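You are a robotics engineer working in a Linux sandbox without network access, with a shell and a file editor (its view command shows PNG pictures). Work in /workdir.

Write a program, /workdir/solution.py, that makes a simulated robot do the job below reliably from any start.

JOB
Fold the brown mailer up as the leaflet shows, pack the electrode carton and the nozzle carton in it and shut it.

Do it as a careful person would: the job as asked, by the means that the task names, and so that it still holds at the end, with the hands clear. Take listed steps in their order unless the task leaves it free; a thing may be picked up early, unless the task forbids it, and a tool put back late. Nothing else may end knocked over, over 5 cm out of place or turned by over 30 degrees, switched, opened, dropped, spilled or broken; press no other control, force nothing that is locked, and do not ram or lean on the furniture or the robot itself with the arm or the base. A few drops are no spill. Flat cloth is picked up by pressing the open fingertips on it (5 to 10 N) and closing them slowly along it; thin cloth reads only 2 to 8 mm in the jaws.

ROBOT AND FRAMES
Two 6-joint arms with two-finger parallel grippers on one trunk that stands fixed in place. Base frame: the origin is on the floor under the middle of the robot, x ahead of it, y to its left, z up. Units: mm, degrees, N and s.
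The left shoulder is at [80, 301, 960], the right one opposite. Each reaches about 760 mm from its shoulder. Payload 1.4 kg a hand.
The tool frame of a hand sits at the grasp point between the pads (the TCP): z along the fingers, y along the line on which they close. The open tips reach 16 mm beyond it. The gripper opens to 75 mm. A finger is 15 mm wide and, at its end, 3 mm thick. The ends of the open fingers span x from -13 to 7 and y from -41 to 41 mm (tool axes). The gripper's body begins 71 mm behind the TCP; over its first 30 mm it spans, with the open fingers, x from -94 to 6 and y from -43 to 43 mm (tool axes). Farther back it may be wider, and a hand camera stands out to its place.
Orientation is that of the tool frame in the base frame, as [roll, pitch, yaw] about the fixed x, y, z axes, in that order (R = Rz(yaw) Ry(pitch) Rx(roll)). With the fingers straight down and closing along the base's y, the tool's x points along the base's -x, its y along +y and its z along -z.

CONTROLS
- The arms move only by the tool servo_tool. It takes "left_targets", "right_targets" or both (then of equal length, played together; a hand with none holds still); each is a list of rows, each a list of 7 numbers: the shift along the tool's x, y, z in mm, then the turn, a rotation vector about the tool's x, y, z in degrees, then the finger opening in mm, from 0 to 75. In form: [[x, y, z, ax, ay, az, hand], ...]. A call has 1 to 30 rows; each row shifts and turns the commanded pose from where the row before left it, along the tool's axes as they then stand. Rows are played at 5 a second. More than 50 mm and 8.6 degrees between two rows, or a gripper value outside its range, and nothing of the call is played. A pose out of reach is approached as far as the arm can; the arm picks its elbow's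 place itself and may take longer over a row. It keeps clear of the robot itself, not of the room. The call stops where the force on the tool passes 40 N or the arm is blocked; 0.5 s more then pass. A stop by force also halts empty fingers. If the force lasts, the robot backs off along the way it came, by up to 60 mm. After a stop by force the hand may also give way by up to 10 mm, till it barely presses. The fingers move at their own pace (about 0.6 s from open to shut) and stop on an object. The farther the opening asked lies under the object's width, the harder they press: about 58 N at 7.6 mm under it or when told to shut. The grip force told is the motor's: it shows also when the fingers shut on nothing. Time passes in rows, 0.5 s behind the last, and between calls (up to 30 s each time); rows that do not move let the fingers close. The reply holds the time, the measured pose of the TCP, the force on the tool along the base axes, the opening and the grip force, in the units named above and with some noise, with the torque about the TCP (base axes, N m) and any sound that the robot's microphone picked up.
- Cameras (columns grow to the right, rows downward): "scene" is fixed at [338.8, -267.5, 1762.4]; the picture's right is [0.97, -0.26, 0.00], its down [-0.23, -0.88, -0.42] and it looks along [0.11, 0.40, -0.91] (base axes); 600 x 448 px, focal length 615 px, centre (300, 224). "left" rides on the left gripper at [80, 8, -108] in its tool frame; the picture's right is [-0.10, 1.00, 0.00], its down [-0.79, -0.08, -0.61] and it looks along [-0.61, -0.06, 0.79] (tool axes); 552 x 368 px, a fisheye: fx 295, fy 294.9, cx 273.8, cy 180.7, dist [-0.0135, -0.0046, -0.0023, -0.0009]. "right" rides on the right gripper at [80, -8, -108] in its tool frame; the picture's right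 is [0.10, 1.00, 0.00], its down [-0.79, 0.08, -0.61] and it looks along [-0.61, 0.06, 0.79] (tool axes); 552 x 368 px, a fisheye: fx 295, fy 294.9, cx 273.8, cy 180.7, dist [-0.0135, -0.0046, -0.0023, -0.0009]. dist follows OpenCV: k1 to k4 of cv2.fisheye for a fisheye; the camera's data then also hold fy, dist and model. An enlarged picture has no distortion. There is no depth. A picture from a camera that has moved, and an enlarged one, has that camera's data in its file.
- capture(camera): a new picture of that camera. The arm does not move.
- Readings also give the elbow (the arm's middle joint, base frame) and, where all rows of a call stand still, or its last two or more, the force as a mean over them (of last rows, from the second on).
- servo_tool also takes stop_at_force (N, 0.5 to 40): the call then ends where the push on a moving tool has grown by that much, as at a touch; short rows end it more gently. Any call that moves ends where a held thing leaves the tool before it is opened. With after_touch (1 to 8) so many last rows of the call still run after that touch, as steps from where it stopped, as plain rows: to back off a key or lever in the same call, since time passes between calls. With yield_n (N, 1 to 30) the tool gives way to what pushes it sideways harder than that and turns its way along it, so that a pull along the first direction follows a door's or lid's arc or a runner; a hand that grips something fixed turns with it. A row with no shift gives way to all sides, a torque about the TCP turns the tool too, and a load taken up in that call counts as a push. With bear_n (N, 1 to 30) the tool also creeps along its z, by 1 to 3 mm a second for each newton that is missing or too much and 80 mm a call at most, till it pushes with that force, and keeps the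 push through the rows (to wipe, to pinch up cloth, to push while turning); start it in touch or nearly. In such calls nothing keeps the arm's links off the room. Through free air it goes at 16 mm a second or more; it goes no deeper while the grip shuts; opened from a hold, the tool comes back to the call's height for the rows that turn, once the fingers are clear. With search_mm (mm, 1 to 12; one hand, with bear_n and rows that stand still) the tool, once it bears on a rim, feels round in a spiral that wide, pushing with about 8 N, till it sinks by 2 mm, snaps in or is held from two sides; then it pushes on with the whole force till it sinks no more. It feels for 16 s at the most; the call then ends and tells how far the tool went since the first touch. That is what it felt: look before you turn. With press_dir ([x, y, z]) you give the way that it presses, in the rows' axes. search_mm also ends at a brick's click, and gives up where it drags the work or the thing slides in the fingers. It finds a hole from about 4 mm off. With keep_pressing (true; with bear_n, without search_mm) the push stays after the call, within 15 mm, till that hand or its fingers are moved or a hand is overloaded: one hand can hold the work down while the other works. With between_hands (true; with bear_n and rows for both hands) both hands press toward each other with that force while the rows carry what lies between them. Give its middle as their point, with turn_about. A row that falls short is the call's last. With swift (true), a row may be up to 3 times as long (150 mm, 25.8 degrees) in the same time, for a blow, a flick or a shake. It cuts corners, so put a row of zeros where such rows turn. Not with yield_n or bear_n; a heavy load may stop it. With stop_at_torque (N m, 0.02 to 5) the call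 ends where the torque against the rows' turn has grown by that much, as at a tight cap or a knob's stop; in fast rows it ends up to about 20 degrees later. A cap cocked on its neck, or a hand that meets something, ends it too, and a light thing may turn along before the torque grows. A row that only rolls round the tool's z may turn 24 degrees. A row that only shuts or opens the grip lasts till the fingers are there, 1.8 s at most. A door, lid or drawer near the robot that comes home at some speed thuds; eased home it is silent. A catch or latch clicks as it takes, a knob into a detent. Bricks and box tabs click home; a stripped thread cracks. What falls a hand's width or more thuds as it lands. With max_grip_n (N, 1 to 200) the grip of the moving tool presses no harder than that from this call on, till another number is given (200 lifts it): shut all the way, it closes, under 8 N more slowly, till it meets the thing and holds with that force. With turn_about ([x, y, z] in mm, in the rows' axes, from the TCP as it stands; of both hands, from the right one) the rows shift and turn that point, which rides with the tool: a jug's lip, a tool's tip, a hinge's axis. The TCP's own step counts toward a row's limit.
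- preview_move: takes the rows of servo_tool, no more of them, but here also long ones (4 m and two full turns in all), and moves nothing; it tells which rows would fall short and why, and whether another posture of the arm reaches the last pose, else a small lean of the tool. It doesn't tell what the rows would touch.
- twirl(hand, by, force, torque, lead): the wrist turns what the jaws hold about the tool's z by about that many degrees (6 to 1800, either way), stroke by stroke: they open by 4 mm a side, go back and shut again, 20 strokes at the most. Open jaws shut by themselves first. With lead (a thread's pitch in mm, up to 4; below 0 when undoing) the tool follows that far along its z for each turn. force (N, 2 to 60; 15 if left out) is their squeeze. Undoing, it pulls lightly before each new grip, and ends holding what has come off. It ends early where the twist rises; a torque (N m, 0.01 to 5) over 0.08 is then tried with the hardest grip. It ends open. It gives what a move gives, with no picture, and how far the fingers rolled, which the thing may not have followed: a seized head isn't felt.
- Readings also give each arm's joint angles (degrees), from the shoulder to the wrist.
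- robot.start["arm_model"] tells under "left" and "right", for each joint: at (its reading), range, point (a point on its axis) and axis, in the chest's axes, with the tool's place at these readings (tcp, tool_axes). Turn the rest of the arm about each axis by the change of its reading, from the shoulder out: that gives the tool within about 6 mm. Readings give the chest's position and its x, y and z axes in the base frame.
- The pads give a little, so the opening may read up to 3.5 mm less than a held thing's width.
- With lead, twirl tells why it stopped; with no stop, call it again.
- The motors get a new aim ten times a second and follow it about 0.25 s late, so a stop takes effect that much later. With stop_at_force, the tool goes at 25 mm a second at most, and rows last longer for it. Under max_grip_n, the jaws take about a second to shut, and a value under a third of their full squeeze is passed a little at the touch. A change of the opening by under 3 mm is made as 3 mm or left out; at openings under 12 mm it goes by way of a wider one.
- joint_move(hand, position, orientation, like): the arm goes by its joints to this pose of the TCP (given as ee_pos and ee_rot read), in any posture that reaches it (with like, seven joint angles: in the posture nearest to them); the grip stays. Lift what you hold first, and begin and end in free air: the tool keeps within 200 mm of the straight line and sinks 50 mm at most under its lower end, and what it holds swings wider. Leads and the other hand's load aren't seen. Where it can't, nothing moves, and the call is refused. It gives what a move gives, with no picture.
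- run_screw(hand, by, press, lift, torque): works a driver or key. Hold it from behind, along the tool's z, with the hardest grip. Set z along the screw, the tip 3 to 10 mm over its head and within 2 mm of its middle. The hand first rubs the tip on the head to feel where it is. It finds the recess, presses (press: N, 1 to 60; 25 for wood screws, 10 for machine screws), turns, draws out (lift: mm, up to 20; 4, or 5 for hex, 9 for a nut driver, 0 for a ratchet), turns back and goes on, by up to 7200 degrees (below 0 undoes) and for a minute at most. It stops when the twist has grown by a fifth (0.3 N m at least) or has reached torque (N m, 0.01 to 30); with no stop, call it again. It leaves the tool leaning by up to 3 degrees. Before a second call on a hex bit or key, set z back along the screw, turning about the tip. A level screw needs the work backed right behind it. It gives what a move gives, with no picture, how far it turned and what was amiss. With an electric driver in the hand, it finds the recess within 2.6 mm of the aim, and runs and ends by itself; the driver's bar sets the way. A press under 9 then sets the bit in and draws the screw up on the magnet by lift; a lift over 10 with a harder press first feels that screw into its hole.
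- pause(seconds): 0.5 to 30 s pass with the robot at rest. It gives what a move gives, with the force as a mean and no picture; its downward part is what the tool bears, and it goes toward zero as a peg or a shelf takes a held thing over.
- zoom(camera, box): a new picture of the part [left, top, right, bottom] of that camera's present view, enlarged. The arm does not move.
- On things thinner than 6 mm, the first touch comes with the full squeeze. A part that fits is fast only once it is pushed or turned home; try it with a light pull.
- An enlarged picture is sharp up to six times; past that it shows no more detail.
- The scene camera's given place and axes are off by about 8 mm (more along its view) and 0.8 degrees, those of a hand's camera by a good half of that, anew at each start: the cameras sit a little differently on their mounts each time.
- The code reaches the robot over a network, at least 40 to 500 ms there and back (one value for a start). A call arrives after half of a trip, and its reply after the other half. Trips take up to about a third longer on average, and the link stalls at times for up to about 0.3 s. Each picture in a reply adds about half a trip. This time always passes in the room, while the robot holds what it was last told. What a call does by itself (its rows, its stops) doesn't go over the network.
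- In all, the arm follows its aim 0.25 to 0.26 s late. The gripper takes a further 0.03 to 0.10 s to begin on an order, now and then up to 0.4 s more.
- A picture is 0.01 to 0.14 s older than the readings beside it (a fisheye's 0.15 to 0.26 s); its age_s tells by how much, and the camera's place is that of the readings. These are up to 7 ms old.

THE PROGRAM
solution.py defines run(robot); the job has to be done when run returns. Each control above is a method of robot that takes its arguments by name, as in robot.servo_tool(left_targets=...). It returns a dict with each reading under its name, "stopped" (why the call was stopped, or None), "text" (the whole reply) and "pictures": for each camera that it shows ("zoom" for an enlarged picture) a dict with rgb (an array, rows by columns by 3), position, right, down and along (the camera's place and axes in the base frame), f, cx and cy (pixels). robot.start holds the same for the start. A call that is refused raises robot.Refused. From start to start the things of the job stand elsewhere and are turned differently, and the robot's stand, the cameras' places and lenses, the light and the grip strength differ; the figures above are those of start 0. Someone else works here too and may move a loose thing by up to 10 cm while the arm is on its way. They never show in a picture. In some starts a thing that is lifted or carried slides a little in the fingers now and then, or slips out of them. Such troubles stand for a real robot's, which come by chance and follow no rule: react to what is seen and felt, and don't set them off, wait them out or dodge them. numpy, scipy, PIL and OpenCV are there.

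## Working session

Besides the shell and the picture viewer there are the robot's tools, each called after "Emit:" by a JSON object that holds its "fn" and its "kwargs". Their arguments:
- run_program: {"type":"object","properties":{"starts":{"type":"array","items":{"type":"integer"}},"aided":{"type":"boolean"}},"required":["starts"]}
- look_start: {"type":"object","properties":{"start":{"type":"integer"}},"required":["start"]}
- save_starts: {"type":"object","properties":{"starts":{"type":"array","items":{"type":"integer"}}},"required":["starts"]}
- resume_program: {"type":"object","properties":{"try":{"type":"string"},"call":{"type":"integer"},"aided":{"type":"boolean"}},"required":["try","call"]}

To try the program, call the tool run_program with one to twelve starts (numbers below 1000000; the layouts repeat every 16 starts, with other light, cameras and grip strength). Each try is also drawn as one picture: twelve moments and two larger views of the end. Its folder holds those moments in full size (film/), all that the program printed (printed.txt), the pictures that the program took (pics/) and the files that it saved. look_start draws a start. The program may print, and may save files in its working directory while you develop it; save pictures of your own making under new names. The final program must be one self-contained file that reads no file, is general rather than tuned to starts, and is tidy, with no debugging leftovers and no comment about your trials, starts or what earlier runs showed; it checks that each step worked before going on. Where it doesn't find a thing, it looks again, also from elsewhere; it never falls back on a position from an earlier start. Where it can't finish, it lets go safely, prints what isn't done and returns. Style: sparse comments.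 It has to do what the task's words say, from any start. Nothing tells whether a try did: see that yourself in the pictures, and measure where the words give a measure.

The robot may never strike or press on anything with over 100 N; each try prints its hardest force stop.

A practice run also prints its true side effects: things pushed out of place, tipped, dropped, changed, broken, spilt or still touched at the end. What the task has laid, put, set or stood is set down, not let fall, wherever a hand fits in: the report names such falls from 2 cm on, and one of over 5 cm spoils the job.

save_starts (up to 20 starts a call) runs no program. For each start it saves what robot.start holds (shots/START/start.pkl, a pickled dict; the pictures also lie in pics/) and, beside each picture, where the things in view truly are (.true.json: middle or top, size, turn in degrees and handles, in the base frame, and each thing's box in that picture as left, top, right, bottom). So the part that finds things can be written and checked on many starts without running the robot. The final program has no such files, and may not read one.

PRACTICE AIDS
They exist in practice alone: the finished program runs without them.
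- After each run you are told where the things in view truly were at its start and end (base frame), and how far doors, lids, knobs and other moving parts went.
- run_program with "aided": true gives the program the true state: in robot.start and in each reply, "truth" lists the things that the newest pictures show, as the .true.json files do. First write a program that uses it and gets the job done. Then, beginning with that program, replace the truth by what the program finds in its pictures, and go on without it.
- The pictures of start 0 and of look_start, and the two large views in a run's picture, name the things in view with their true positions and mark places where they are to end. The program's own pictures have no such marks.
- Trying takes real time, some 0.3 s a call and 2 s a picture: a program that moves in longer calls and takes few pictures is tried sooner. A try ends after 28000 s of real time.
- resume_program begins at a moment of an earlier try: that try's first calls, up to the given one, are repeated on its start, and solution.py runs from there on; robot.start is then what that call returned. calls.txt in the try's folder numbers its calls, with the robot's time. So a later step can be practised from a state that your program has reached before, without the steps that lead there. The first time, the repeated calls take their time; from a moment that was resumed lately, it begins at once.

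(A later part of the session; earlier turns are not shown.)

```bash
cd /workdir; cat src/see.py; cat dev/ed.py; cat dev/dry2.py | head -60
```

```text
from rig import *
from scipy.spatial import cKDTree

NAMES = list(PANELS)
CARTON_HEIGHT = 17.0


def sample(image, uv, border=0):
    uv = np.asarray(uv, np.float32)
    return cv2.remap(image, uv[..., 0], uv[..., 1], cv2.INTER_LINEAR, borderValue=(border,) * 4)


def ramp(value, low, high):
    return np.clip((value - low) / (high - low), 0, 1)


def camera_pose(picture):
    axes = np.column_stack([picture['right'], picture['down'], picture['along']])
    return frame(Ro.from_matrix(axes).as_matrix(), picture['position'])


class Camera:
    """A camera's pose (columns: right, down, along) and lens. lens: per cent more focal length, and a shift in pixels."""

    def __init__(self, picture, pose, lens=(0, 0, 0)):
        self.pose, self.focal = pose, np.array([picture['f'], picture.get('fy', picture['f'])]) * (1 + lens[0] / 100)
        self.centre = np.array([picture['cx'], picture['cy']]) - 0.5 + lens[1:]
        self.dist = picture['dist'] if picture.get('model') == 'fisheye' else None

    def project(self, points):
        d = (points - self.pose[:3, 3]) @ self.pose[:3, :3]
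        if self.dist is None:
            return d[..., :2] / np.maximum(d[..., 2:], 1.0) * self.focal + self.centre
        r = np.maximum(np.hypot(d[..., 0], d[..., 1]), 1e-9)
        a = np.minimum(np.arctan2(r, d[..., 2]), 1.4)
        return d[..., :2] * (a * np.polyval([*self.dist[::-1], 1], a * a) / r)[..., None] * self.focal + self.centre


class View(Camera):
    """A picture with its pixels sorted by colour. blockers: convex clouds of points that hide parts of it."""

    def __init__(self, picture, pose, lens, blockers):
        super().__init__(picture, pose, lens)
        self.rgb = cv2.GaussianBlur(picture['rgb'].astype(np.float32), (0, 0), 0.7)
        self.open = np.ones(self.rgb.shape[:2], np.float32)
        for points in blockers:
            ahead = points[apply(inv(pose), points)[:, 2] > 0.25 * np.linalg.norm(points - pose[:3, 3], axis=1)]
            if len(ahead) > 2:
                cv2.fillConvexPoly(self.open, cv2.convexHull(self.project(ahead).round().astype(np.int32)), 0)
        self.open = cv2.erode(self.open, np.ones((9, 9)))

    def balance(self, cast):
        tint = np.log(self.rgb + 8) - cast.astype(np.float32)
        redness, greenness = tint[..., 0] - tint[..., 1], tint[..., 1] - tint[..., 2]
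        redness += ramp(self.rgb[..., 0], 243, 252) * np.maximum(0, np.minimum(0.55 * greenness, 0.17) - redness)  # clipped red
        warmth = redness + greenness
        hue = redness / np.maximum(warmth, 0.13)
        self.colours = {'blue': ramp(-warmth, 0.25, 0.45), 'yellow': ramp(warmth - 3 * redness, 0.15, 0.35) * (warmth > 0.25),
                        'any': ramp(abs(warmth), 0.12, 0.25)}
        self.card = ramp(warmth, 0.13, 0.29) * ramp(hue, 0.17, 0.25) * ramp(hue, 0.8, 0.65) * (1 - self.colours['yellow'])
        self.votes = (self.card - (1 - self.card) * ramp(self.rgb.max(2), 35, 70)) * self.open


def rim(outline, step):
    """Points along a polygon, and the outward normals there."""
    sense = np.sign(cv2.contourArea(outline.astype(np.float32), True))
    rows = []
    for a, b in zip(outline, np.roll(outline, -1, 0)):
        n = int(np.linalg.norm(b - a) / step + 0.6)
        rows += [(*(a + (b - a) * (i + 0.5) / n), *(sense * unit(b - a)[::-1] * (1, -1))) for i in range(n)]
    return np.array(rows)


def blank_labels():
    labels = np.full((560, 560), -1, np.int32)
    for k, name in enumerate(NAMES):
        cv2.fillPoly(labels, [((PANELS[name][3] + 280) * 8).astype(np.int32)], k, shift=3)
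    return labels


LABELS = blank_labels()
RIMS = [rim(PANELS[name][3], 5.0) for name in NAMES]
RIM_PANEL = np.concatenate([np.full(len(r), k) for k, r in enumerate(RIMS)])
RIM_POINT, RIM_OUT = level(np.concatenate(RIMS)[:, :2], CARD / 2), level(np.concatenate(RIMS)[:, 2:], 0)
CORNERS = [level(np.concatenate([np.linspace(a, b, int(np.linalg.norm(b - a) / 40) + 1, False)
                                 for a, b in zip(PANELS[name][3], np.roll(PANELS[name][3], -1, 0))]), CARD / 2) for name in NAMES]


def stacked(pose, folds):
    return np.array(list(panel_frames(pose, folds).values()))


def placed(frames, panel, points):
    return np.einsum('nij,nj->ni', frames[panel, :3, :3], points) + frames[panel, :3, 3]


def cast_rays(frames, eye, points, own):
    """How far behind these points the rays from the eye first meet another panel."""
    depth, length = np.full(len(points), np.inf), np.linalg.norm(points - eye, axis=1)
    for k, t in enumerate(frames):
        origin, rays = apply(inv(t), eye), (points - eye) @ t[:3, :3]
        far = (CARD / 2 - origin[2]) / (rays[:, 2] + 1e-9)
        x, y = np.clip(origin[:2] + far[:, None] * rays[:, :2] + 280.5, 0, 559).astype(int).T
        hit = (LABELS[y, x] == k) & (far > 0) & (own != k)
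        depth[hit] = np.minimum(depth[hit], ((far - 1) * length)[hit])
    return depth


def find_edges(view, frames, reach):
    """For each rim point in sight: its panel, its place there, the normal in the picture, and the edge found along it."""
    eye, axes = view.pose[:3, 3], frames[RIM_PANEL, :3, :3]
    points, out = placed(frames, RIM_PANEL, RIM_POINT), np.einsum('nij,nj->ni', axes, RIM_OUT)
    along = np.cross(axes[:, :, 2], out)
    aside = np.cross(along, points - eye)
    aside *= (np.sign((aside * out).sum(1)) / (np.linalg.norm(aside, axis=1) + 1e-9))[:, None]
    local = RIM_POINT + np.outer(np.sign((aside * axes[:, :, 2]).sum(1)) * CARD / 2, UP)
    behind = np.minimum(*(cast_rays(frames, eye, points + gap * aside, RIM_PANEL) for gap in (2.5, 5)))
    points = placed(frames, RIM_PANEL, local)
    uv = view.project(points)
    normal = (view.project(points + along) - uv)[:, ::-1] * (1, -1)
    normal *= (np.sign(((view.project(points + aside) - uv) * normal).sum(1)) / (np.linalg.norm(normal, axis=1) + 1e-9))[:, None]
    seen = (behind > 12) & (sample(view.open, uv[:, None])[:, 0] > 0.99) & ((points - eye) @ view.pose[:3, 2] > 30)
    steps = np.arange(-reach - 4, reach + 4.1, 0.5)
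    lines = uv[:, None] + steps[:, None] * normal[:, None]
    rgb, card, free = (sample(image, lines) for image in (view.rgb, view.card, view.open))
    inside, outside = (card[:, :-16] + card[:, 3:-13]) / 2, (card[:, 13:-3] + card[:, 16:]) / 2
    slope = np.linalg.norm(rgb[:, 9:-7] - rgb[:, 7:-9], axis=2)
    contrast = np.linalg.norm(rgb[:, 12:-4] - rgb[:, 4:-12], axis=2) / (np.linalg.norm(rgb[:, 12:-4] + rgb[:, 4:-12], axis=2) / 2 + 30)
    fits = np.where(np.isinf(behind)[:, None], ramp(inside - outside, 0.2, 0.7) * ramp(contrast, 0.03, 0.12),
                    inside * ramp(contrast, 0.15, 0.4) * (reach < 9))
    fits *= free[:, :-16] * free[:, 16:]
    best = (fits * np.sqrt(slope) * np.exp(-0.5 * (steps[8:-8] / reach) ** 2))[:, 1:-1].argmax(1) + 1
    rows = np.arange(len(best))
    around = np.clip(best[:, None] + np.arange(-3, 4), 0, slope.shape[1] - 1)
    weights = slope[rows[:, None], around] ** 3 + 1e-9
    offset = np.where(fits[rows, best] > 0.4, (steps[8:-8][around] * weights).sum(1) / weights.sum(1), np.nan)
    return RIM_PANEL[seen], local[seen], normal[seen], (uv + offset[:, None] * normal)[seen], np.isinf(behind)[seen]


def overlap(views, frames):
    """How well the mailer's outline covers the card-coloured pixels, in square millimetres."""
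    corners = np.concatenate([apply(t, c) for t, c in zip(frames, CORNERS)])
    total = 0.0
    for view in views:
        mask = np.zeros(view.votes[::2, ::2].shape, np.uint8)
        for outline in np.split((4 * view.project(corners)).astype(np.int32), np.cumsum([len(c) for c in CORNERS])[:-1]):
            cv2.fillPoly(mask, [outline], 1, shift=3)
        total += view.votes[::2, ::2][mask > 0].sum() * (2 * np.linalg.norm(frames[0, :3, 3] - view.pose[:3, 3]) / view.focal[0]) ** 2
    return total


class Fit:
    """The mailer's pose and folds, fitted to pictures. slack: how far the pose's six freedoms and the named folds may be off."""

    def __init__(self, views, pose, folds, slack, loose):
        self.views, self.start, self.rest, self.names = views, pose, folds, list(loose)
        self.slack = np.r_[slack, list(loose.values())].astype(float)
        self.x = np.r_[np.zeros(6), [folds.get(name, 0) for name in loose]]
        self.prior = self.x.copy()

    def state(self, x=None):
        x = self.x if x is None else x
        return self.start @ twist(x), {**self.rest, **dict(zip(self.names, x[6:]))}

    def search(self, rounds=8, size=50):
        random, mean, spread = np.random.default_rng(0), self.x, np.diag(self.slack ** 2)
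        for _ in range(rounds):
            tries = np.r_[[mean], random.multivariate_normal(mean, spread, size)]
            scores = [overlap(self.views, stacked(*self.state(x))) - 40 * (((x - self.prior) / self.slack) ** 2).sum() for x in tries]
            best = tries[np.argsort(scores)[::-1][:size // 6]]
            mean, spread = best[:size // 12].mean(0), 0.3 * spread + 0.7 * np.cov(best.T)
        self.x = mean
        return self

    def refine(self, reaches=(12, 8, 5, 3, 3), shake=0.001):
        """Draws the outline onto the edges nearby. Each camera's place may be off by shake."""
        size, shifts = len(self.x), np.zeros(3 * len(self.views))
        slack, homes = np.r_[self.slack, shifts + shake], [view.pose for view in self.views]
        for reach in reaches:
            frames = [stacked(*self.state(self.x + d)) for d in np.r_[[0 * self.x], 0.1 * np.eye(size)]]
            found, misses = [], []
            for k, view in enumerate(self.views):
                view.pose = frame(None, shifts[3 * k:][:3]) @ homes[k]
                panel, local, normal, edge, outer = find_edges(view, frames[0], reach)
                points = [placed(f, panel, local) for f in frames]
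                points += [points[0] - d[3 * k:][:3] for d in 0.1 * np.eye(len(shifts))]
                found.append((panel, local, normal, edge, outer))
                misses.append(((view.project(np.array(points)) - edge) * normal).sum(2))
                view.pose = homes[k]
            misses = np.concatenate(misses, axis=1)
            valid = np.isfinite(misses[0])
            miss, slopes, step = misses[0, valid], (misses[1:, valid] - misses[0, valid]).T / 0.1, 0 * slack
            for scale in np.linspace(reach / 2, max(0.8, reach / 5), 6):
                weight = 0.25 / (1 + ((miss + slopes @ step) / scale) ** 2) ** 2
                certainty = slopes.T * weight @ slopes + np.diag(slack ** -2)
                step = -np.linalg.solve(certainty, slopes.T * weight @ miss + np.r_[self.x - self.prior, shifts] / slack ** 2)
            self.x, shifts = self.x + step[:size], shifts + step[size:]
        self.panel, self.local, self.normal, self.edge, self.outer = map(np.concatenate, zip(*found))
        self.met = valid.copy()
        self.met[valid] = abs(miss + slopes @ step) < 2
        self.doubt = np.sqrt(np.diag(np.linalg.inv(certainty)))[:size]
        return self

    def support(self):
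        """The share of the visible outline that lies on edges in the pictures."""
        return self.met[self.outer].sum() / (self.outer.sum() + 4)

    def merit(self):
        return (2 * self.support() - 1) * self.outer.sum()


def fit_mailer(views, pose, folds, earlier, moved, loose):
    """The best fit, where folds that differ from the earlier ones may have come only part of the way."""
    def searched(pose, folds, moved, loose):
        slack = (moved, moved, 0.5, 0.3, 0.3, moved / 2.5)
        return Fit(views, pose, folds, slack, {**dict.fromkeys(folds, 3), **loose}).search(*(12, 120) * (moved > 20))

    made = {name: angle - earlier.get(name, 0) for name, angle in folds.items() if abs(angle - earlier.get(name, 0)) > 25}
    fits = [searched(pose, folds, moved, loose)]
    for names in sorted({tuple(made), *zip(made)} - {()}):
        found = fits[0].state()[0]
        states = [{**folds, **{name: folds[name] - f * made[name] for name in names}} for f in np.linspace(0, 1, 11)]
        covers = [overlap(views, stacked(found, state)) for state in states]
        if max(covers) > covers[0] + 150:
            fits.append(searched(found, states[np.argmax(covers)], moved, dict.fromkeys(names, 10)))
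    if moved > 20:
        fits = [searched(*fit.state(), 8, dict.fromkeys(made, 8)) for fit in fits]
    return max((fit.refine(shake=1.2) for fit in fits), key=lambda fit: fit.merit() + 15 * (fit is fits[0]))


def arm_parts(hand, q, grip, camera=True):
    """The arm as convex clouds of points."""
    tool, capsules = links(hand, q)
    _, p, _ = fk(hand, q, True)
    parts = [(part + (0, grip / 2, 0)) * (1, s, 1) for part in FINGER for s in (1, -1)]
    parts += [shell(-94, 6, y, y + 30, -95, -71, 25) for y in (-60, -30, 0, 30)] + BODY[hand][1:] * camera
    limbs = [np.r_[a + 1.15 * r * BALL, b + 1.15 * r * BALL] for a, b, r in capsules + [(p[1], p[2], 45)]]
    return [apply(tool, part) for part in parts] + limbs * camera


SHELF_PARTS = [block(-60, 163, y, y + 70, 830, 895) for y in range(-420, 420, 70)]
PLAN_STEP = 3.0
PLAN = np.dstack([*np.mgrid[30:930:PLAN_STEP, -660:660:PLAN_STEP], np.zeros((300, 440))])


def plan(view, image, height):
    """An image seen from above, on a level over the table; rows run along x, columns along y."""
    return sample(image, view.project(PLAN + (TABLE + height) * UP))


def table_cast(view):
    """The colour of the commonest bright tint in front of the robot."""
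    tint = plan(view, np.log(view.rgb + 8) * view.open[..., None], 0)[100:220, 50:390].reshape(-1, 3)
    tint = tint[tint.min(1) > np.log(70)]
    if len(tint) < 500:
        return None
    warmth = tint[:, 0] - tint[:, 2]
    tint = tint[abs(warmth - np.percentile(warmth, 25)) < 0.08]
    return np.median(tint - tint[:, 1:2], 0)


def find_blank(view):
    """The pose at which the flat blank best covers the card-coloured pixels, the share of it that they fill, and the share in sight."""
    votes = cv2.copyMakeBorder(cv2.resize(plan(view, view.votes, CARD), None, fx=0.5, fy=0.5, interpolation=cv2.INTER_AREA), *[47] * 4, cv2.BORDER_CONSTANT)
    spots = np.dstack([*np.mgrid[-47:48, -47:48] * 2 * PLAN_STEP, np.zeros((95, 95))])
    shape = (LABELS >= 0).astype(np.float32)
    shape = 1.5 * shape - 0.5 * cv2.dilate(shape, np.ones((37, 37)))
    best = []
    for yaw in range(-180, 180, 4):
        scores = cv2.matchTemplate(votes, sample(shape, (spots @ rot(UP, yaw))[..., :2] + 280), cv2.TM_CCORR)
        i, j = np.unravel_index(scores.argmax(), scores.shape)
        best.append((scores.max() * (2 * PLAN_STEP) ** 2 / (LABELS >= 0).sum(), *(PLAN[2 * i, 2 * j, :2] + PLAN_STEP / 2), yaw))
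    share, *pose = max(best)
    return planar(*pose), share, sample(view.open, view.project(mailer_points(planar(*pose), {}))[:, None]).mean()


def find_carton(view, colour, size, near, reach):
    """The pose of a carton of this colour and size that lies level within reach of a place, and how well it fits (up to 1)."""
    n, top = int(reach / 2) + 48, near + CARTON_HEIGHT * UP
    grid = np.dstack([*np.mgrid[-n:n + 1, -n:n + 1] * 2.0, np.zeros((2 * n + 1,) * 2)])
    solid = view.colours[colour].copy()
    for outline in cv2.findContours((solid * view.open > 0.5).astype(np.uint8), cv2.RETR_EXTERNAL, cv2.CHAIN_APPROX_SIMPLE)[0]:
        cv2.fillConvexPoly(solid, cv2.convexHull(outline), 1)
    votes, best = sample((2 * solid - 1) * view.open, view.project(grid + top)), []
    to_eye, patch = view.pose[:3, 3] - near, grid[n - 48:n + 49, n - 48:n + 49]
    for yaw in range(0, 180, 2):
        beyond = np.min([(abs((patch / (1 - f) - f * to_eye) @ rot(UP, yaw))[..., :2] - np.divide(size, 2)).max(2)
                         for f in np.linspace(0, CARTON_HEIGHT / to_eye[2], 3)], 0)
        inside, ring = ramp(beyond, 3, -5), ramp(beyond, -3, 5) * ramp(beyond, 16, 14)
        scores = cv2.matchTemplate(votes, (inside / inside.sum() - ring / ring.sum()).astype(np.float32) / 2, cv2.TM_CCORR)
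        i, j = np.unravel_index(scores.argmax(), scores.shape)
        best.append((scores[i, j], *(near + grid[i + 48, j + 48])[:2], yaw))
    score, *pose = max(best)
    return planar(*pose, near[2]), score


def find_edge(views, pose):
    """The x of the table's near edge: its wooden trim and the floor are tinted, its top is not."""
    clear = sample(cv2.dilate((LABELS >= 0).astype(np.float32), np.ones((31, 31))), apply(inv(pose), PLAN)[..., :2] + 280) == 0
    clear &= abs(PLAN[..., 1]) < 380
    found = []
    for view in views:
        seen = (plan(view, view.open, 0) > 0.99) & clear
        share = (cv2.dilate(plan(view, view.colours['any'] * view.open, 0), np.ones((3, 1))) * seen).sum(1) / (seen.sum(1) + 15)
        found += [PLAN[:, 0, 0][(share > 0.5) & (PLAN[:, 0, 0] < 420)].max(initial=0)]
    return np.median([x for x in found if x > 0] or [150])


def find_obstacles(view, known):
    """Points round the coloured things at the back of the table, but for those near the known points."""
    cells = (plan(view, view.colours['any'] * view.open, 0) > 0.9) & (PLAN[..., 0] > 520) & (abs(PLAN[..., 1]) < 560)
    cells[cells] = cKDTree(known[:, :2]).query(PLAN[cells][:, :2])[0] > 25
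    cells = cv2.morphologyEx(cells.astype(np.uint8), cv2.MORPH_OPEN, np.ones((4, 4)))
    cells = cv2.morphologyEx(cv2.dilate(cells, np.ones((21, 21))), cv2.MORPH_CLOSE, np.ones((21, 21)))
    outlines = cv2.findContours(cells, cv2.RETR_EXTERNAL, cv2.CHAIN_APPROX_NONE)[0]
    foot = np.array([PLAN[i, j] for outline in outlines for j, i in outline[::4, 0] if i < 270]).reshape(-1, 3)
    return np.concatenate([foot + (0.25 * z, 0, TABLE + z) for z in range(0, 251, 25)])


def find_tips(views, guesses):
    """The apexes of the open fingers, which stay in place in these pictures of one hand camera."""
    red = np.percentile([view.rgb[..., 0] for view in views], 80, axis=0)
    tips = []
    for u, v in guesses.round().astype(int):
        patch = cv2.resize(red[v - 25:v + 40, u - 25:u + 25], None, fx=5, fy=5, interpolation=cv2.INTER_CUBIC)
        _, parts = cv2.connectedComponents((patch < np.percentile(patch, (2, 60)).mean()).astype(np.uint8))
        rows, columns = np.nonzero(parts == np.bincount(parts[-1])[1:].argmax() + 1)
        top = rows < rows.min() + 18
        tips.append((np.array([columns[top].mean(), rows[top].max() - 17]) - 2) / 5 + (u - 25, v - 25))
    return np.array(tips)
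def sub(p,*pairs):
    s=open(p).read()
    for a,b in pairs:
        assert s.count(a)==1,(p,a,s.count(a))
        s=s.replace(a,b)
    open(p,'w').write(s)
def cut(p,a,b,new):
    s=open(p).read(); i=s.index(a); j=s.index(b,i) if b else len(s)
    open(p,'w').write(s[:i]+new+s[j:])
import sys; sys.path.insert(0,'/workdir/dev')
from lab import *
from dry import Fake,_jf
import io,contextlib
Arm.joints_for=lambda s,w:_jf(s,Way(w.pose,w.grip))
class Dry(Lab):
    def show(s,*a): pass
    def learn(s): pass
    def find_blank(s):
        s.pose=true_pose(s.TT); s.park()
    def take_stock(s):
        for n in CARTONS:
            t=thing(s.TT,n+' carton') or thing(s.T2,n+' carton'); s.cartons[n]=planar(*t['centre'][:2],t['yaw'])
        s.fixtures=s.FX
    def survey(s,sights):
        for h in HANDS:
            got=[bool(s.peer(h,apply(s.pose,MIDDLE),*g)) for g in sights]; s.park(h)
            if not all(got): print('DRY: sights',h,got)
        return []
    def spot_carton(s,*a): return True
    def holds(s,n): return True
    def lock(s,k): Lab.lock(s,k); s.rig.clicks=1
    def contents(s,h):
        s.look([h],TOP_SIGHT); s.k=getattr(s,'k',0)+1
        return {n:(np.array([[(0,9,0),(20,-46,0),(-20,-46,0),(72,-20,0),(-72,-10,0),(0,0,0)][s.k-1]],float),1) for n in CARTONS}
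    def look(s,hands=(),sight=None,moved=4,loose=(),least=0):
        if len(s.views(hands,sight,moved))<1+len(hands): print('DRY: no peer')
        if loose: s.folds[list(loose)[0]]=14 if len(loose)==1 else 6
    def spot_carton(s,*a): return True
    def views(s,*a): return Folder.views(s,*a)
if __name__=='__main__':
    import json,bench
    EDGE={0:309,1:261,2:309,3:309,4:309,5:150,6:210,7:309,8:150,9:210,10:309,11:261}
    os.chdir('/tmp')
    for st in map(int,sys.argv[1:]):
        f=Fake(st); start=pickle.load(open(f'/workdir/shots/{st}/start.pkl','rb')); TT=[]
        for c in ('scene','left','right'):
            j=json.load(open(f'/workdir/shots/{st}/pics/000_{c}.true.json')); TT+=j if isinstance(j,list) else j['things']
        J=begin(f,cls=Dry); J.TT=J.T2=TT; pic=start['pictures']['scene']
        sv=glob.glob(f'/workdir/runs/064_start{st+16}/survey.pkl'); r=start
        if sv: D=pickle.load(open(sv[0],'rb')); pic=D['scene']['pictures']['scene']; r=D['parked']; J.T2=D['scene']['truth']
        v=View(pic,camera_pose(pic),(0,0,0),SHELF_PARTS+[p for h in HANDS for p in arm_parts(h,ik(h,read_pose(r,h))[0],75)]); v.balance(table_cast(v))
        J.X0=float(os.environ.get('X0',0)); J.FX=J.fixtures; J.pose=true_pose(TT); J.take_stock(); J.FX=find_obstacles(v,np.concatenate([mailer_points(J.pose,{})]+[carton_points(*i) for i in J.cartons.items()]))
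        e=EDGE.get(st) or find_edge([v],J.pose); bench.find_edge=lambda *a:e; J.eyes.take=lambda *a:1
        print('== start',st,'edge',e,'foot',J.FX[abs(J.FX[:,1])<170][:,0].min()); t=time.time()
        for what,*step in J.steps():
            out=io.StringIO()
            try:
                with contextlib.redirect_stdout(out): J.achieve(*step)
            except Trouble as x: print(out.getvalue(),what,'TROUBLE',x); break
            notes=[l.replace('DRY: ','') for l in out.getvalue().split('\n') if l.startswith(('DRY','TURN','Looking'))]
            if notes: print(what,round(f.t),*notes)
        print('cpu',round(time.time()-t))
```

```bash
cd /workdir; for s in 51 52 54 56 58 59 60; do echo "--- $s"; tail -4 runs/080_start$s/log.txt | cut -c1-220; done; ls runs/080_start51
```

```text
--- 51
433 down r [  4 -56  48] [ 5 -5 16] g75.0/0  
434 off r [  4 -56  48] [ 5 -5 16] g75.0/0  
435 off r [  4 -68 104] [-1  1 -1] g75.0/0 1,1/0/0 
440 LOOK close 2 sup 0.80/540 err 0.7,0.5/-0.3 Rtop=92(-10) Rinner=88(+10) lid=92(-5) tuck=88(-3) t 976
--- 52
444 down r [  1 -55  49] [ 2 -1 11] g74.8/1  
445 off r [  1 -55  49] [ 2 -2 11] g74.8/1  
446 off r [  0 -65 105] [ 1  0 -1] g74.8/0  
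451 LOOK close 2 sup 0.85/596 err 0.4,-0.7/0.5 lid=92(-5) tuck=88(-2) t 1094
--- 54
549 down r [  4 -55  48] [ 2 -2 15] g75.1/0 -1,2/1/0 
550 off r [  4 -55  48] [ 1 -3 15] g75.1/0 -1,2/0/0 
551 off r [  3 -64 103] [ 0  0 -2] g74.9/0 -1,2/1/0 
556 LOOK close 2 sup 0.89/588 err 2.6,-0.7/0.1 lid=92(-4) tuck=88 t 1389
--- 56
446 down r [  2 -54  50] [ 2 -3 12] g74.9/0  
447 off r [  2 -54  50] [ 2 -2 13] g74.9/0  
448 off r [ -1 -62 109] [ 1  1 -2] g74.9/0  
453 LOOK close 2 sup 0.95/608 err 1.1,-0.2/-0.1 t 1001
--- 58
416 down r [  4 -58  49] [ 4 -5 17] g74.6/0 -1,-1/0/0 
417 off r [  4 -58  49] [ 4 -5 18] g74.6/0  
418 off r [  2 -68 103] [-1  1 -1] g74.6/0 -1,0/-1/0 
423 LOOK close 2 sup 0.90/544 err 1.2,-0.1/0.3 lid=92(-5) tuck=88 t 966
--- 59
395 down r [  2 -59  50] [ 1 -5 17] g75.0/0  
396 off r [  2 -59  50] [ 3 -5 16] g75.0/0  
397 off r [  3 -72 105] [ 0  1 -1] g75.0/0  
402 LOOK close 2 sup 0.89/582 err -0.3,-1.4/0.1 lid=92(-3) tuck=88 t 1000
--- 60
477 down r [  4 -58  49] [ 4 -7 22] g74.6/0  
478 off r [  4 -58  49] [ 5 -7 23] g74.6/0  
479 off r [  5 -69 103] [ 0  0 -2] g74.6/0  
484 LOOK close 2 sup 0.85/563 err 0.2,0.6/0.4 lid=92(-4) tuck=88 t 1147
calls.txt
eyes.pkl
film
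film.png
first.pkl
log.txt
looks.pkl
pics
printed.txt
solution.py
states.pkl
```

```bash
cd /workdir; for s in 52 56 60 63; do echo "--- $s"; awk '/^== 12/,/^== 14/' runs/080_start$s/log.txt | grep -E "rolled|deep|pinch|press|again|INTER|LOOK side|LOOK reg|open|ridge|Looking" | cut -c1-150 | head -48; done
```

```text
--- 52
263 rolled l [-69  -6  32] [-3 -1  4] g40.1/1 0,2/0/0 Linner=43.3 Ltop=91.1 Louter=90.4 Lfe=90.2 Lbe=90.3
264 deep l [-76  -3  14] [-1 -1  1] g28.2/0  Linner=66.7 Ltop=92.7
265 pinch l [-84  -3  15] [-1  0 -4] g8.8/29  Linner=110.7 Ltop=69.4
266 press l [-89  -8   7] [ 0 -1 28] g8.8/30  Linner=109.0 Ltop=71.2
267 press l [-90  -8   5] [-1 -5 32] g8.8/31 0,2/-1/0 Linner=103.0 Ltop=77.4
268 again l [-85  -5  36] [-1  0 -1] g8.8/38  Ltop=79.6 Linner=100.8
269 press l [-89 -10  27] [-1 -3 29] g8.8/38 -1,2/-1/0 front=88.0 back=88.0 heard=click
271 open l [-87  -4  35] [ 1  1 -1] g25.8/0 -1,2/0/0 Linner=99.7
278 LOOK side 2 sup 0.89/644 err -0.4,-0.9/0.4 Ltop=80 t 646
296 rolled r [70 -5 33] [ 2 -1  4] g38.8/0 0,2/-1/0 Rinner=33.1 Rtop=99.4 Router=90.4 Rfe=90.0 Rbe=90.0
297 deep r [75 -2 14] [ 1 -1  1] g27.9/1 0,2/0/0 Rinner=59.4
298 pinch r [84 -1 16] [ 1 -1 -3] g8.5/38 1,2/0/0 Rinner=111.7 Rtop=68.3
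299 press r [89 -7  7] [ 1 -2 28] g8.5/37  Rinner=110.4 Rtop=69.7
300 press r [90 -7  5] [ 3 -6 36] g8.5/38 1,3/0/0 Rinner=109.2 Rtop=71.0
301 again r [86 -3 35] [ 1 -1 -1] g8.8/38  Rtop=77.9 Rinner=102.4
302 press r [91 -9 25] [ 1 -2 30] g8.8/38  
303 press r [91 -9 24] [ 2 -6 36] g8.8/38  Rtop=79.6 Rinner=100.7
INTERRUPTED stopped in row 2 (right hand): the force on the tool passed its limit at 41 N (the readings are from after the stop); the commanded pose i
INTERRUPTED stopped in row 2 (right hand): the force on the tool passed its limit at 41 N (the readings are from after the stop); the commanded pose i
Looking again: a hand has met something in its way.
316 LOOK regain 3 sup 0.92/887 err 0.3,-0.7/0.3 Rtop=80(-3) Router=90 Rinner=100(+2) t 742
--- 56
251 rolled l [-70  -6  31] [-3 -3  3] g38.2/0  Linner=44.8 Ltop=91.7 Louter=90.4 Lfe=90.0 Lbe=90.0
252 deep l [-76  -3  13] [0 0 2] g28.1/0  Linner=79.3 Louter=88.5 Ltop=81.5 back=84.4
253 pinch l [-84  -3  14] [-2  0 -4] g8.6/29  Louter=90.1 Linner=110.9 Ltop=69.2
254 press l [-89  -9   6] [-2 -2 27] g8.6/30 0,1/1/0 Linner=109.0 Ltop=71.1
255 press l [-90  -9   4] [-1 -3 30] g8.6/30  Linner=106.0 Ltop=74.3
256 again l [-85  -5  34] [0 0 0] g8.8/38 0,2/1/0 Ltop=76.7 Linner=103.6
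257 press l [-90 -11  26] [-1 -2 29] g8.8/38  
258 press l [-90 -10  25] [-2 -4 36] g8.8/38  Ltop=79.6 Linner=100.8 heard=click
260 open l [-86  -5  32] [ 0  0 -1] g25.7/0 0,2/0/0 Linner=99.3 front=88.3 back=88.3
267 LOOK side 2 sup 0.94/714 err 0.3,-0.0/-0.4 Ltop=80 t 556
285 rolled r [70 -7 32] [ 2 -1  4] g38.2/0  Rinner=34.6 Rtop=99.4 Router=90.4 Rfe=90.0 Rbe=90.0
286 deep r [76 -4 14] [1 0 5] g27.3/7  Rinner=59.6
287 pinch r [85 -4 15] [ 3 -1 -3] g8.6/40  Rinner=110.8 Rtop=69.3
288 press r [ 89 -10   7] [ 0 -2 28] g8.6/40  Rtop=70.2
289 press r [90 -9  5] [ 2 -4 32] g8.6/40  Rinner=108.8 Rtop=71.4
290 again r [85 -6 35] [ 0  1 -1] g8.8/38  Rtop=75.5 Rinner=104.7
291 press r [ 90 -11  26] [ 1 -5 28] g8.8/39 0,2/0/0 
292 press r [ 89 -11  25] [ 3 -7 34] g8.8/39  Rtop=77.7 Rinner=102.6
INTERRUPTED stopped in row 3 (right hand): the force on the tool passed its limit at 43 N (the readings are from after the stop); the commanded pose i
INTERRUPTED stopped in row 3 (right hand): the force on the tool passed its limit at 43 N (the readings are from after the stop); the commanded pose i
Looking again: a hand has met something in its way.
305 LOOK regain 3 sup 0.94/964 err 0.8,0.0/-0.4 Rtop=83(-6) Router=90 Rinner=96 t 646
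--- 60
267 rolled l [-70  -7  32] [-4 -3  3] g38.4/1 0,0/0/0 Linner=55.7 Ltop=80.7 Louter=90.3 Lfe=89.8 Lbe=89.9
268 deep l [-77  -4  13] [-1  0  2] g25.6/1  Linner=76.7 Ltop=85.3 back=82.8
269 pinch l [-85  -4  14] [-1  0 -2] g8.6/31  Linner=111.1 Ltop=68.9
270 press l [-89 -10   5] [ 0 -2 26] g8.6/30  Linner=109.5 Ltop=70.6
271 press l [-89 -11   3] [-2 -3 29] g8.6/31  Linner=107.7 Ltop=72.5
272 again l [-85  -6  34] [ 1  1 -1] g8.6/38  Ltop=73.9 Linner=106.3
273 press l [-89 -11  25] [ 1 -4 27] g8.6/38  
274 press l [-89 -12  23] [-2 -5 31] g8.6/38  
INTERRUPTED stopped in row 3 (left hand): the force on the tool passed its limit at 40 N (the readings are from after the stop); the commanded pose is
INTERRUPTED stopped in row 3 (left hand): the force on the tool passed its limit at 40 N (the readings are from after the stop); the commanded pose is
Looking again: a hand has met something in its way.
287 LOOK regain 3 sup 0.89/1001 err -0.7,-0.4/0.6 Ltop=80(-5) t 641
311 rolled r [69 -5 33] [ 2 -2  0] g40.6/0  Rinner=31.7 Rtop=98.4 Router=90.1 Rfe=89.6 Rbe=89.6
312 deep r [75 -3 14] [ 1 -1  2] g28.2/0 1,0/-1/0 Rinner=58.8
313 pinch r [85 -2 16] [-1  2 -2] g8.6/30 1,0/0/0 Rinner=111.3 Rtop=68.8
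314 press r [88 -8  7] [ 1 -3 27] g8.6/31 1,0/-1/0 Rinner=106.8 Rtop=73.4
315 press r [89 -9  5] [ 0 -4 29] g9.0/31  Rinner=99.7 Rtop=80.7 heard=click
317 open r [87 -4 14] [-1  1 -1] g25.9/0 1,1/-1/0 Rinner=97.5 Rtop=81.8
324 LOOK side 2 sup 0.86/646 err -0.7,-1.1/0.7 Rtop=82 t 735
--- 63
240 rolled l [-68  -5  32] [-2 -1  4] g39.9/1  Linner=64.9 Ltop=70.1 Louter=90.4 Lfe=90.0 Lbe=90.0
241 deep l [-76  -2  13] [0 1 1] g27.6/0  Linner=93.1 Louter=88.6 Ltop=67.7
242 pinch l [-84  -2  15] [-1 -1 -5] g8.8/34  Louter=90.1 Linner=112.0
243 press l [-88  -8   7] [-1 -1 27] g8.8/34  
244 press l [-89  -9   4] [-1 -3 30] g8.8/34  
245 again l [-85  -5  34] [ 0  1 -1] g8.4/34  Linner=119.3 Ltop=60.3
246 press l [-89 -10  27] [-1 -3 27] g8.4/35 -1,1/0/0 
247 press l [-90 -11  24] [-3 -6 33] g8.4/35  
INTERRUPTED stopped in row 3 (left hand): the force on the tool passed its limit at 43 N (the readings are from after the stop); the commanded pose is
INTERRUPTED stopped in row 3 (left hand): the force on the tool passed its limit at 43 N (the readings are from after the stop); the commanded pose is
Looking again: a hand has met something in its way.
260 LOOK regain 3 sup 0.86/1090 err -0.4,0.3/0.2 Linner=71(+31) t 565
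270 rolled l [-66  -7  35] [-2  0  2] g39.5/0  Lfe=98.3 Lbe=99.5 Linner=78.1 Louter=20.2 Ltop=82.3 back=87.2
271 deep l [-71  -3  17] [-2 -1  0] g28.3/0  Lfe=94.2 Lbe=94.3 Linner=91.2 Louter=26.0 Ltop=86.3
272 pinch l [-80  -1  20] [-1 -1  0] g5.9/0  Lfe=95.6
273 press l [-87 -11   6] [ 1  0 18] g5.9/0  Lfe=86.3 Linner=84.6 Louter=0.0 Lbe=87.5 Ltop=99.0
274 press l [-87 -12   5] [-1 -3 26] g5.9/0  
275 press l [-90 -13   1] [ 0 -3 28] g5.9/0  
276 again l [-82  -3  40] [ 1  2 -1] g5.9/0  Lfe=92.8 Linner=49.6 Louter=13.4 front=83.1 Ltop=54.1 back=72.7
277 press l [-91 -20  18] [0 1 2] g5.9/1  Lfe=82.6 front=85.6
278 press l [-90 -20  14] [1 2 3] g5.9/1  front=87.6
279 press l [-90 -20  11] [2 1 2] g5.9/1  front=89.6
280 press l [-90 -21   8] [0 0 3] g5.9/1  front=91.5
281 press l [-90 -21   5] [0 0 7] g6.3/2 0,1/0/0 Louter=7.8
282 press l [-90 -21   3] [ 1  0 15] g6.6/3  Louter=1.3
283 again l [-82  -4  40] [-1 -1  0] g6.6/0 -1,1/0/0 Lfe=93.7 Louter=13.1 front=88.6
284 press l [-92 -26  16] [1 1 1] g5.6/1 -2,1/-1/0 Lfe=84.1
285 press l [-91 -26  14] [0 1 2] g5.6/0 -3,1/-1/0 
286 press l [-91 -26  10] [0 1 2] g5.6/1  
287 press l [-92 -25   7] [0 0 2] g5.6/0  front=86.7
288 press l [-92 -26   4] [1 0 7] g5.6/1 -3,2/-1/0 Louter=6.9
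289 again l [-82  -5  40] [-1  0 -1] g5.2/0  Lfe=97.3 Louter=13.1 front=84.6
290 press l [-92 -23  18] [0 0 2] g5.6/1  Lfe=83.6 front=85.9
291 press l [-92 -23  15] [1 1 2] g5.6/0  front=86.9
292 press l [-92 -24  12] [1 0 3] g5.6/0  front=88.5
293 press l [-91 -24   7] [0 1 3] g5.6/1 -3,2/0/0 
294 press l [-92 -24   4] [0 0 8] g5.9/1  Louter=6.5 front=87.6
296 open l [-83  -5  14] [ 1  1 -2] g26.2/0  Lfe=84.8 Louter=13.1
303 LOOK side 2 sup 0.85/743 err -0.3,0.1/0.5 t 673
Looking again: the card has sprung back.
312 LOOK regain 3 sup 0.90/1190 err 0.4,0.4/0.4 t 692
322 rolled l [-64  -7  36] [ 0 -1 -1] g38.8/0  Lfe=95.4
323 deep l [-74  -4  18] [-1 -1  0] g28.0/0  Lfe=87.7
324 pinch l [-80  -1  21] [ 0  0 -1] g6.6/0  Lfe=95.8
325 press l [-90 -22   4] [ 0  0 12] g6.6/0  Lfe=84.7 Louter=2.4
326 again l [-82  -4  40] [-1 -1 -1] g5.2/0  Lfe=94.4 Louter=13.1 front=86.4
327 press l [-90 -21  20] [1 0 2] g5.2/1  Lfe=83.9 front=88.4
328 press l [-91 -22  16] [1 2 3] g5.2/1  front=90.2
```

```bash
cd /workdir; awk '/^== 17/,0' runs/080_start57/log.txt | cut -c1-170 | head -64; echo; awk '/^== 18/,0' runs/080_start58/log.txt | cut -c1-170
```

```text
== 17 the left wing and the tuck flap 338
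343 pinch r [ 32  44 172] [0 0 1] g2.2/52 -1,0/0/0 tuck=1.8
344 hold r [ 32  32 168] [ 2 -1 14] g2.2/52  tuck=3.7 lid=9.3
347 60 l [-99  16 112] [-3  4 -2] g0.0/39  Lwing=60.4
348 top l [-53  23 118] [-1 -1  0] g0.0/39 -1,0/0/2 Lwing=151.8 tuck=2.5 lid=13.0
348 top r [ 30  31 167] [ 5 -2 13] g2.2/52  
350 off l [-102   13  113] [ 0 -3  1] g0.0/39 -2,1/0/0 Lwing=89.9 lid=11.1
357 wall l [-41 -54  42] [-1  0 10] g2.6/52  lid=-1.2
358 bend r [ 32  64 170] [0 0 2] g2.2/52  tuck=29.7 lid=-7.2
359 bend r [ 33  74 164] [-1  0  4] g2.2/51  tuck=60.5 lid=-14.7 back=88.1
360 bend r [ 32  82 157] [ 0 -1  4] g2.2/52  tuck=84.1 lid=-20.1
361 bend r [ 33  87 151] [-1  0  4] g2.2/52  tuck=101.2 lid=-23.7
362 back r [ 30  51 167] [1 0 1] g2.2/52  tuck=62.0 lid=-4.0
367 open r [ 30  29 164] [-1  1  0] g34.0/0 -1,0/0/0 tuck=51.1 lid=3.9 back=89.8
372 LOOK wing_and_tuck 2 sup 0.88/724 err 0.2,0.8/-0.3 tuck=51(-3) Lwing=90 t 876
== 18 shutting the lid 372
379 half r [ -2 -21 115] [0 1 1] g58.8/0 0,-1/0/0 back=91.3 tuck=55.7 lid=52.6
379 half l [ 0 58 43] [ 0  2 -2] g0.0/40  
380 curl r [  0 -23 108] [ 0 -1  1] g56.2/0 -1,0/0/0 tuck=62.2 lid=55.7
381 curl r [  1 -23 107] [-2  0  2] g49.6/1 0,1/0/0 tuck=72.6 lid=56.8
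382 curl r [  1 -20 102] [-1 -5  3] g44.0/1 0,4/1/0 tuck=87.4 lid=59.0
383 curl r [  2 -19 102] [-2 -3  3] g40.7/1 0,5/1/0 tuck=95.1
384 enter r [  1 -24  91] [-1 -4  3] g38.1/1  tuck=93.4 lid=66.8
385 enter r [  1 -27  82] [-1 -5  3] g38.1/2  tuck=89.4 lid=72.8 front=91.2
386 enter r [  0 -27  77] [-1 -7  4] g38.1/2 -1,8/1/0 tuck=86.4 lid=76.1
387 enter r [  0 -27  76] [ 1 -8  6] g38.1/3  
388 free r [ -1 -42  71] [0 1 2] g75.1/0 -1,6/1/0 tuck=60.3 lid=71.9
389 down r [ -1 -46  63] [0 1 2] g75.1/0 -1,5/1/0 tuck=52.2 lid=79.9
390 down r [  0 -49  53] [ 1 -2 13] g75.1/0  tuck=41.0 lid=86.4
391 down r [  1 -49  51] [ 4 -4 19] g75.1/0  tuck=38.0
392 off r [  1 -49  51] [ 3 -5 19] g75.1/0  
393 off r [ -2 -53  99] [ 0  1 -2] g75.1/0 -2,6/1/0 tuck=49.4 lid=56.7
398 LOOK close 2 sup 0.75/610 err -0.2,-0.1/-0.5 tuck=52(+33) lid=46(-16) t 933
Looking again: the card has sprung back.
407 LOOK regain 3 sup 0.91/845 err 0.1,0.3/-0.3 tuck=52(+37) lid=46 t 953
carry [-62.  -52.2  39. ] 50.0
412 pinch l [-68 -50  44] [-2 -1 11] g0.7/0 37,-8/14/0 Ltop=82.5 Linner=96.8 lid=78.4 tuck=51.6
413 carried l [-100  -74   46] [2 2 0] g0.7/0  lid=65.3
415 set l [-68 -51  44] [0 1 1] g30.0/0 57,36/22/0 
420 LOOK recentre 2 sup 0.21/140 err -14.6,-16.0/-15.6 tuck=51(+38) lid=52(-6) t 982
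Looking again: the mailer does not look as it should.
429 LOOK regain 3 sup 0.82/804 err 0.5,-0.3/-0.3 tuck=51(+39) lid=52 t 1000
carry [-25.  -52.2  39. ] 50.0
434 pinch l [-35 -43  58] [-4  1 29] g0.0/31 0,-2/1/0 lid=87.6 tuck=14.6
435 carried l [-94 -36  65] [ 6 -1  9] g0.0/31 -50,-5/-8/0 tuck=25.3
440 set l [-40 -43  63] [-3 -2 13] g30.0/0 -15,-11/16/0 
445 LOOK recentre 2 sup 0.73/535 err -0.1,-0.1/-0.7 tuck=34(+54) t 1040
carry [-25.  -52.2  39. ] 50.0
452 pinch l [-31 -44  55] [ 1  1 29] g0.7/9 1,-2/2/0 tuck=0.8 front=90.0
453 carried l [-32 -38  63] [ 6 -2 12] g0.0/1  tuck=4.2
458 set l [-40 -48  63] [-1 -2 14] g30.0/0 -16,5/14/0 tuck=3.1 front=91.3 lid=89.4 back=89.8
463 LOOK recentre 2 sup 0.77/523 err -0.3,0.3/-0.3 tuck=22(+66) t 1079
carry [-25.  -52.2  39. ] 50.0
470 pinch l [-27 -55  37] [ 1 -1  1] g0.0/40 10,35/-3/0 tuck=44.1 lid=84.5 Rinner=98.3
471 carried l [-34 -54  37] [3 1 0] g0.0/40 10,41/-6/0 lid=80.6
474 set l [-28 -57  35] [3 2 0] g30.0/0 -6,62/7/0 tuck=45.6 lid=79.1
479 LOOK recentre 2 sup 0.24/222 err 0.9,-23.3/-0.7 tuck=31(+60) t 1112
Looking again: the mailer does not look as it should.
488 LOOK regain 3 sup 0.81/741 err 0.6,0.9/-0.4 tuck=31(+57) lid=55 t 1130
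carry [-25.  -52.2  39. ] 50.0
493 pinch l [-27 -56  37] [-1 -2  6] g0.0/9 -11,25/-7/0 tuck=46.9 lid=86.1
494 carried l [ -34 -112   38] [ 2  3 -1] g0.0/9 -11,26/-7/0 tuck=31.3 lid=55.0
496 set l [-26 -55  37] [-2 -2  1] g30.0/0 -21,83/-1/0 
501 LOOK recentre 2 sup 0.18/154 err 2.6,-53.9/-0.1 tuck=31(+56) Lbe=90(-8) t 1163

== 18 shutting the lid 397
404 half r [ -1 -22 119] [ 2 -2  1] g58.5/0 -1,1/0/0 back=91.3 tuck=57.4 lid=47.9
404 half l [ 0 59 43] [ 0  1 -2] g0.0/38  
405 curl r [  0 -23 110] [0 0 2] g55.7/0  tuck=68.5 lid=50.6
406 curl r [  0 -22 105] [0 0 2] g49.9/1  tuck=83.1 lid=52.9
407 curl r [  1 -20 103] [-1 -1  2] g44.5/1  tuck=96.4
408 curl r [  0 -16 101] [ 0 -1  3] g40.9/1  tuck=108.7
409 enter r [  0 -20  92] [ 0 -2  2] g38.2/0 -1,2/0/0 tuck=112.5 lid=59.3
410 enter r [  0 -22  85] [-1 -1  1] g38.1/0  lid=63.3
411 enter r [ -1 -24  81] [-1 -3  2] g38.1/1  lid=66.1
412 enter r [  0 -25  80] [ 0 -1  3] g38.1/0  
413 free r [ -2 -46  70] [1 2 3] g74.8/1 -1,0/0/0 tuck=103.3 lid=70.1
414 down r [  1 -56  57] [0 0 2] g74.8/0  tuck=93.6 lid=85.8
415 down r [  3 -58  49] [ 2 -3 11] g74.7/0  tuck=88.0 lid=91.5
416 down r [  4 -58  49] [ 4 -5 17] g74.6/0 -1,-1/0/0 
417 off r [  4 -58  49] [ 4 -5 18] g74.6/0  
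418 off r [  2 -68 103] [-1  1 -1] g74.6/0 -1,0/-1/0 
423 LOOK close 2 sup 0.90/544 err 1.2,-0.1/0.3 lid=92(-5) tuck=88 t 966
```

```bash
cd /workdir; for s in 49 54 57; do echo "--- $s"; awk '/^== 6/,/^== 7/' runs/080_start$s/log.txt | cut -c1-200 | head -18; done; echo; for s in 51 52 56 58 59 60; do echo "--- $s"; awk '/^== 6/,/^== 7/' runs/080_start$s/log.txt | grep -E "hold|top" | cut -c1-200 | head -18; done; cat runs/080_start53/log.txt | cut -c1-150 | head -30
```

```text
--- 49
== 6 the front wall 149
152 hold l [15 16  1] [-3  5 23] g0.0/26 1,0/0/0 back=84.6
edge at 15.4
154 in r [ 18 -97   2] [ 1 -3 -1] g0.0/40  front=16.9
INTERRUPTED stopped in row 21 (left hand): the force on the tool passed its limit at 40 N (the readings are from after the stop); the commanded pose is now the measured one []
INTERRUPTED stopped in row 21 (left hand): the force on the tool passed its limit at 40 N (the readings are from after the stop); the commanded pose is now the measured one []
Looking again: a hand has met something in its way.
167 LOOK regain 3 sup 0.81/740 err -0.7,-0.9/-0.1 Lfe=-6(+6) front=74 Rfe=-6(+6) t 338
173 hold l [10 18  1] [-3  3 28] g0.0/37 1,1/0/0 back=83.6 front=74.3 Rfe=-6.5 Lfe=-6.5
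174 hold l [10 18  2] [-2  5 20] g0.0/37  
edge at 58.3
176 in r [ 23 -99   2] [-1 -1  1] g0.0/39 1,0/0/0 
177 top r [ 20 -10  18] [ -1 -16  17] g0.0/40 1,3/1/0 front=153.3 Rfe=-49.6 Lfe=-49.6
177 top l [11 20  2] [ 0  3 21] g0.0/38  
179 off r [ 22 -64  44] [ 0  1 -1] g0.0/40  front=94.4 Rfe=-40.9 Lfe=-40.9
184 LOOK front_wall 2 sup 0.82/350 err -1.3,-1.2/-0.2 Rfe=-41 Lfe=-41 t 387
== 7 turning the mailer 184
--- 54
== 6 the front wall 161
164 hold l [13 18  1] [-2  4 26] g0.0/37 1,1/0/0 back=83.7
165 hold l [14 18  2] [-1  3 20] g0.0/37  
edge at 18.3
167 in r [ 16 -97   3] [ 2 -2  0] g0.0/39  
Looking again: ABORT front_wall:in.
179 LOOK regain 3 sup 0.90/768 err 0.5,-0.2/-0.3 front=17(+2) t 393
185 hold l [14 18  1] [-2  4 25] g0.0/39 0,0/0/0 
186 hold l [14 18  2] [-1  3 21] g0.0/39  back=82.8
edge at 19.9
188 in r [ 16 -97   3] [ 2 -3 -1] g0.0/39  
INTERRUPTED stopped in row 21 (left hand): the force on the tool passed its limit at 40 N (the readings are from after the stop); the commanded pose is now the measured one []
INTERRUPTED stopped in row 21 (left hand): the force on the tool passed its limit at 40 N (the readings are from after the stop); the commanded pose is now the measured one []
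Looking again: a hand has met something in its way.
DRIFT left 25.26543874214981
202 LOOK regain 3 sup 0.85/756 err -0.0,0.5/-0.5 Lfe=-8(+8) front=78 Rfe=-8(+8) t 458
INTERRUPTED None [('left hand out of reach, approached as far as the arm can', 'row 24 (row 24: the arm would meet the other arm; short by 12.0 mm and 1.0 degrees)')]
Looking again: a move was refused (row 1 steps farther than a row can; nothing moved).
--- 57
== 6 the front wall 125
128 hold l [13 18  2] [-2  4 24] g0.0/40 0,0/0/0 back=83.7
edge at 16.0
130 in r [ 17 -98   3] [ 3 -2 -1] g0.0/39  
INTERRUPTED stopped in row 20 (left hand): the force on the tool passed its limit at 40 N (the readings are from after the stop); the commanded pose is now the measured one []
INTERRUPTED stopped in row 20 (left hand): the force on the tool passed its limit at 40 N (the readings are from after the stop); the commanded pose is now the measured one []
Looking again: a hand has met something in its way.
143 LOOK regain 3 sup 0.88/749 err 0.1,-0.1/-0.4 front=74 t 309
149 hold l [15 18  2] [-3  4 26] g0.0/40  front=74.2 Rfe=-5.1 Lfe=-5.1
150 hold l [15 17  3] [ 0  2 21] g0.0/39  
edge at 58.4
152 in r [ 21 -97   1] [ 0 -2  0] g0.0/39  
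153 top r [20 -9 18] [  1 -16  17] g0.0/38 0,3/1/0 front=153.8 Rfe=-51.3 Lfe=-51.3
153 top l [16 20  3] [-1  3 21] g0.0/40  
155 off r [ 22 -65  43] [ 0  0 -2] g0.0/38  front=94.3 Rfe=-40.6 Lfe=-40.6
160 LOOK front_wall 2 sup 0.90/347 err -1.1,-0.7/-0.5 Rfe=-41 Lfe=-41 t 359
== 7 turning the mailer 160

--- 51
186 hold l [14 18  1] [ 0  2 24] g0.0/39 0,0/0/0 back=83.1
189 top r [ 17 -10  20] [  0 -18  17] g0.0/43 0,3/1/0 front=150.6 Rfe=-39.6 Lfe=-39.6
189 top l [13 20  1] [-1  3 25] g0.0/39  
--- 52
189 hold l [14 17  2] [-2  4 23] g0.0/44  back=83.8
192 top r [ 17 -10  21] [  0 -18  16] g0.0/44 0,3/0/0 front=150.8 Rfe=-40.0 Lfe=-40.0
192 top l [14 19  2] [-1  3 24] g0.0/44  
--- 56
148 hold l [15 18  2] [ 0  2 26] g0.0/44 0,0/1/0 back=84.3
149 hold l [15 18  3] [-1  3 22] g0.0/44  
152 top r [16 -8 21] [  1 -17  16] g0.0/39 0,4/1/0 front=150.8 Rfe=-40.6 Lfe=-40.6
152 top l [15 22  3] [-1  4 22] g0.0/44  
--- 58
188 hold l [12 16  0] [ 0  1 24] g0.0/26 0,1/-1/0 back=85.3
191 top r [ 17 -10  21] [  1 -16  16] g0.0/28 0,3/0/0 front=149.8 Rfe=-36.1 Lfe=-36.1
191 top l [12 17  0] [-1  3 25] g0.0/26  
--- 59
152 hold l [16 17  1] [-1  3 27] g0.0/45 1,0/0/0 back=82.7 lid=2.2
153 hold l [17 17  2] [ 0  3 22] g0.0/45  
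156 top r [15 -8 21] [  1 -18  17] g0.0/40 1,4/0/0 front=151.3 Rfe=-42.2 Lfe=-42.2
156 top l [17 20  2] [-2  4 22] g0.0/45  
--- 60
193 hold l [13 17  1] [-1  3 22] g0.0/43 1,-1/0/0 back=83.6
196 top r [ 17 -10  20] [  1 -18  16] g0.0/39 1,1/0/0 front=150.1 Rfe=-37.9 Lfe=-37.9
196 top l [13 19  1] [ 0  3 23] g0.0/43  
ABORTS ['carry:carried', 'wing:60']
== 0 finding the mailer 0
4 SPOT electrode scene True -8.2,16.4/2
4 SPOT nozzle scene True 22.4,8.6/0
25 SURVEY 9 9 [298.5  36.2] -106.4 t 56.0
27 SPOT electrode scene False 
27 SPOT nozzle scene True 2.3,-1.5/1
== 1 moving the electrode carton aside 27
29 SPOT electrode left True -0.7,-2.9/-1
31 SPOT electrode left False 
33 SPOT electrode scene False 
35 SPOT electrode left False 
37 SPOT electrode left False 
40 SPOT electrode right False 
42 SPOT electrode right False 
Looking again: the electrode carton is not to be seen.
49 LOOK regain 3 sup 0.98/741 err -0.1,-0.3/0.2 t 103
51 SPOT electrode scene False 
53 SPOT electrode left False 
55 SPOT electrode left False 
58 SPOT electrode right False 
60 SPOT electrode right False 
Looking again: the electrode carton is not to be seen.
67 LOOK regain 3 sup 0.98/738 err 0.0,-0.2/0.2 t 142
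69 SPOT electrode scene False 
71 SPOT electrode left False 
73 SPOT electrode left False 
76 SPOT electrode right False 
78 SPOT electrode right False 
Looking again: the electrode carton is not to be seen.
```

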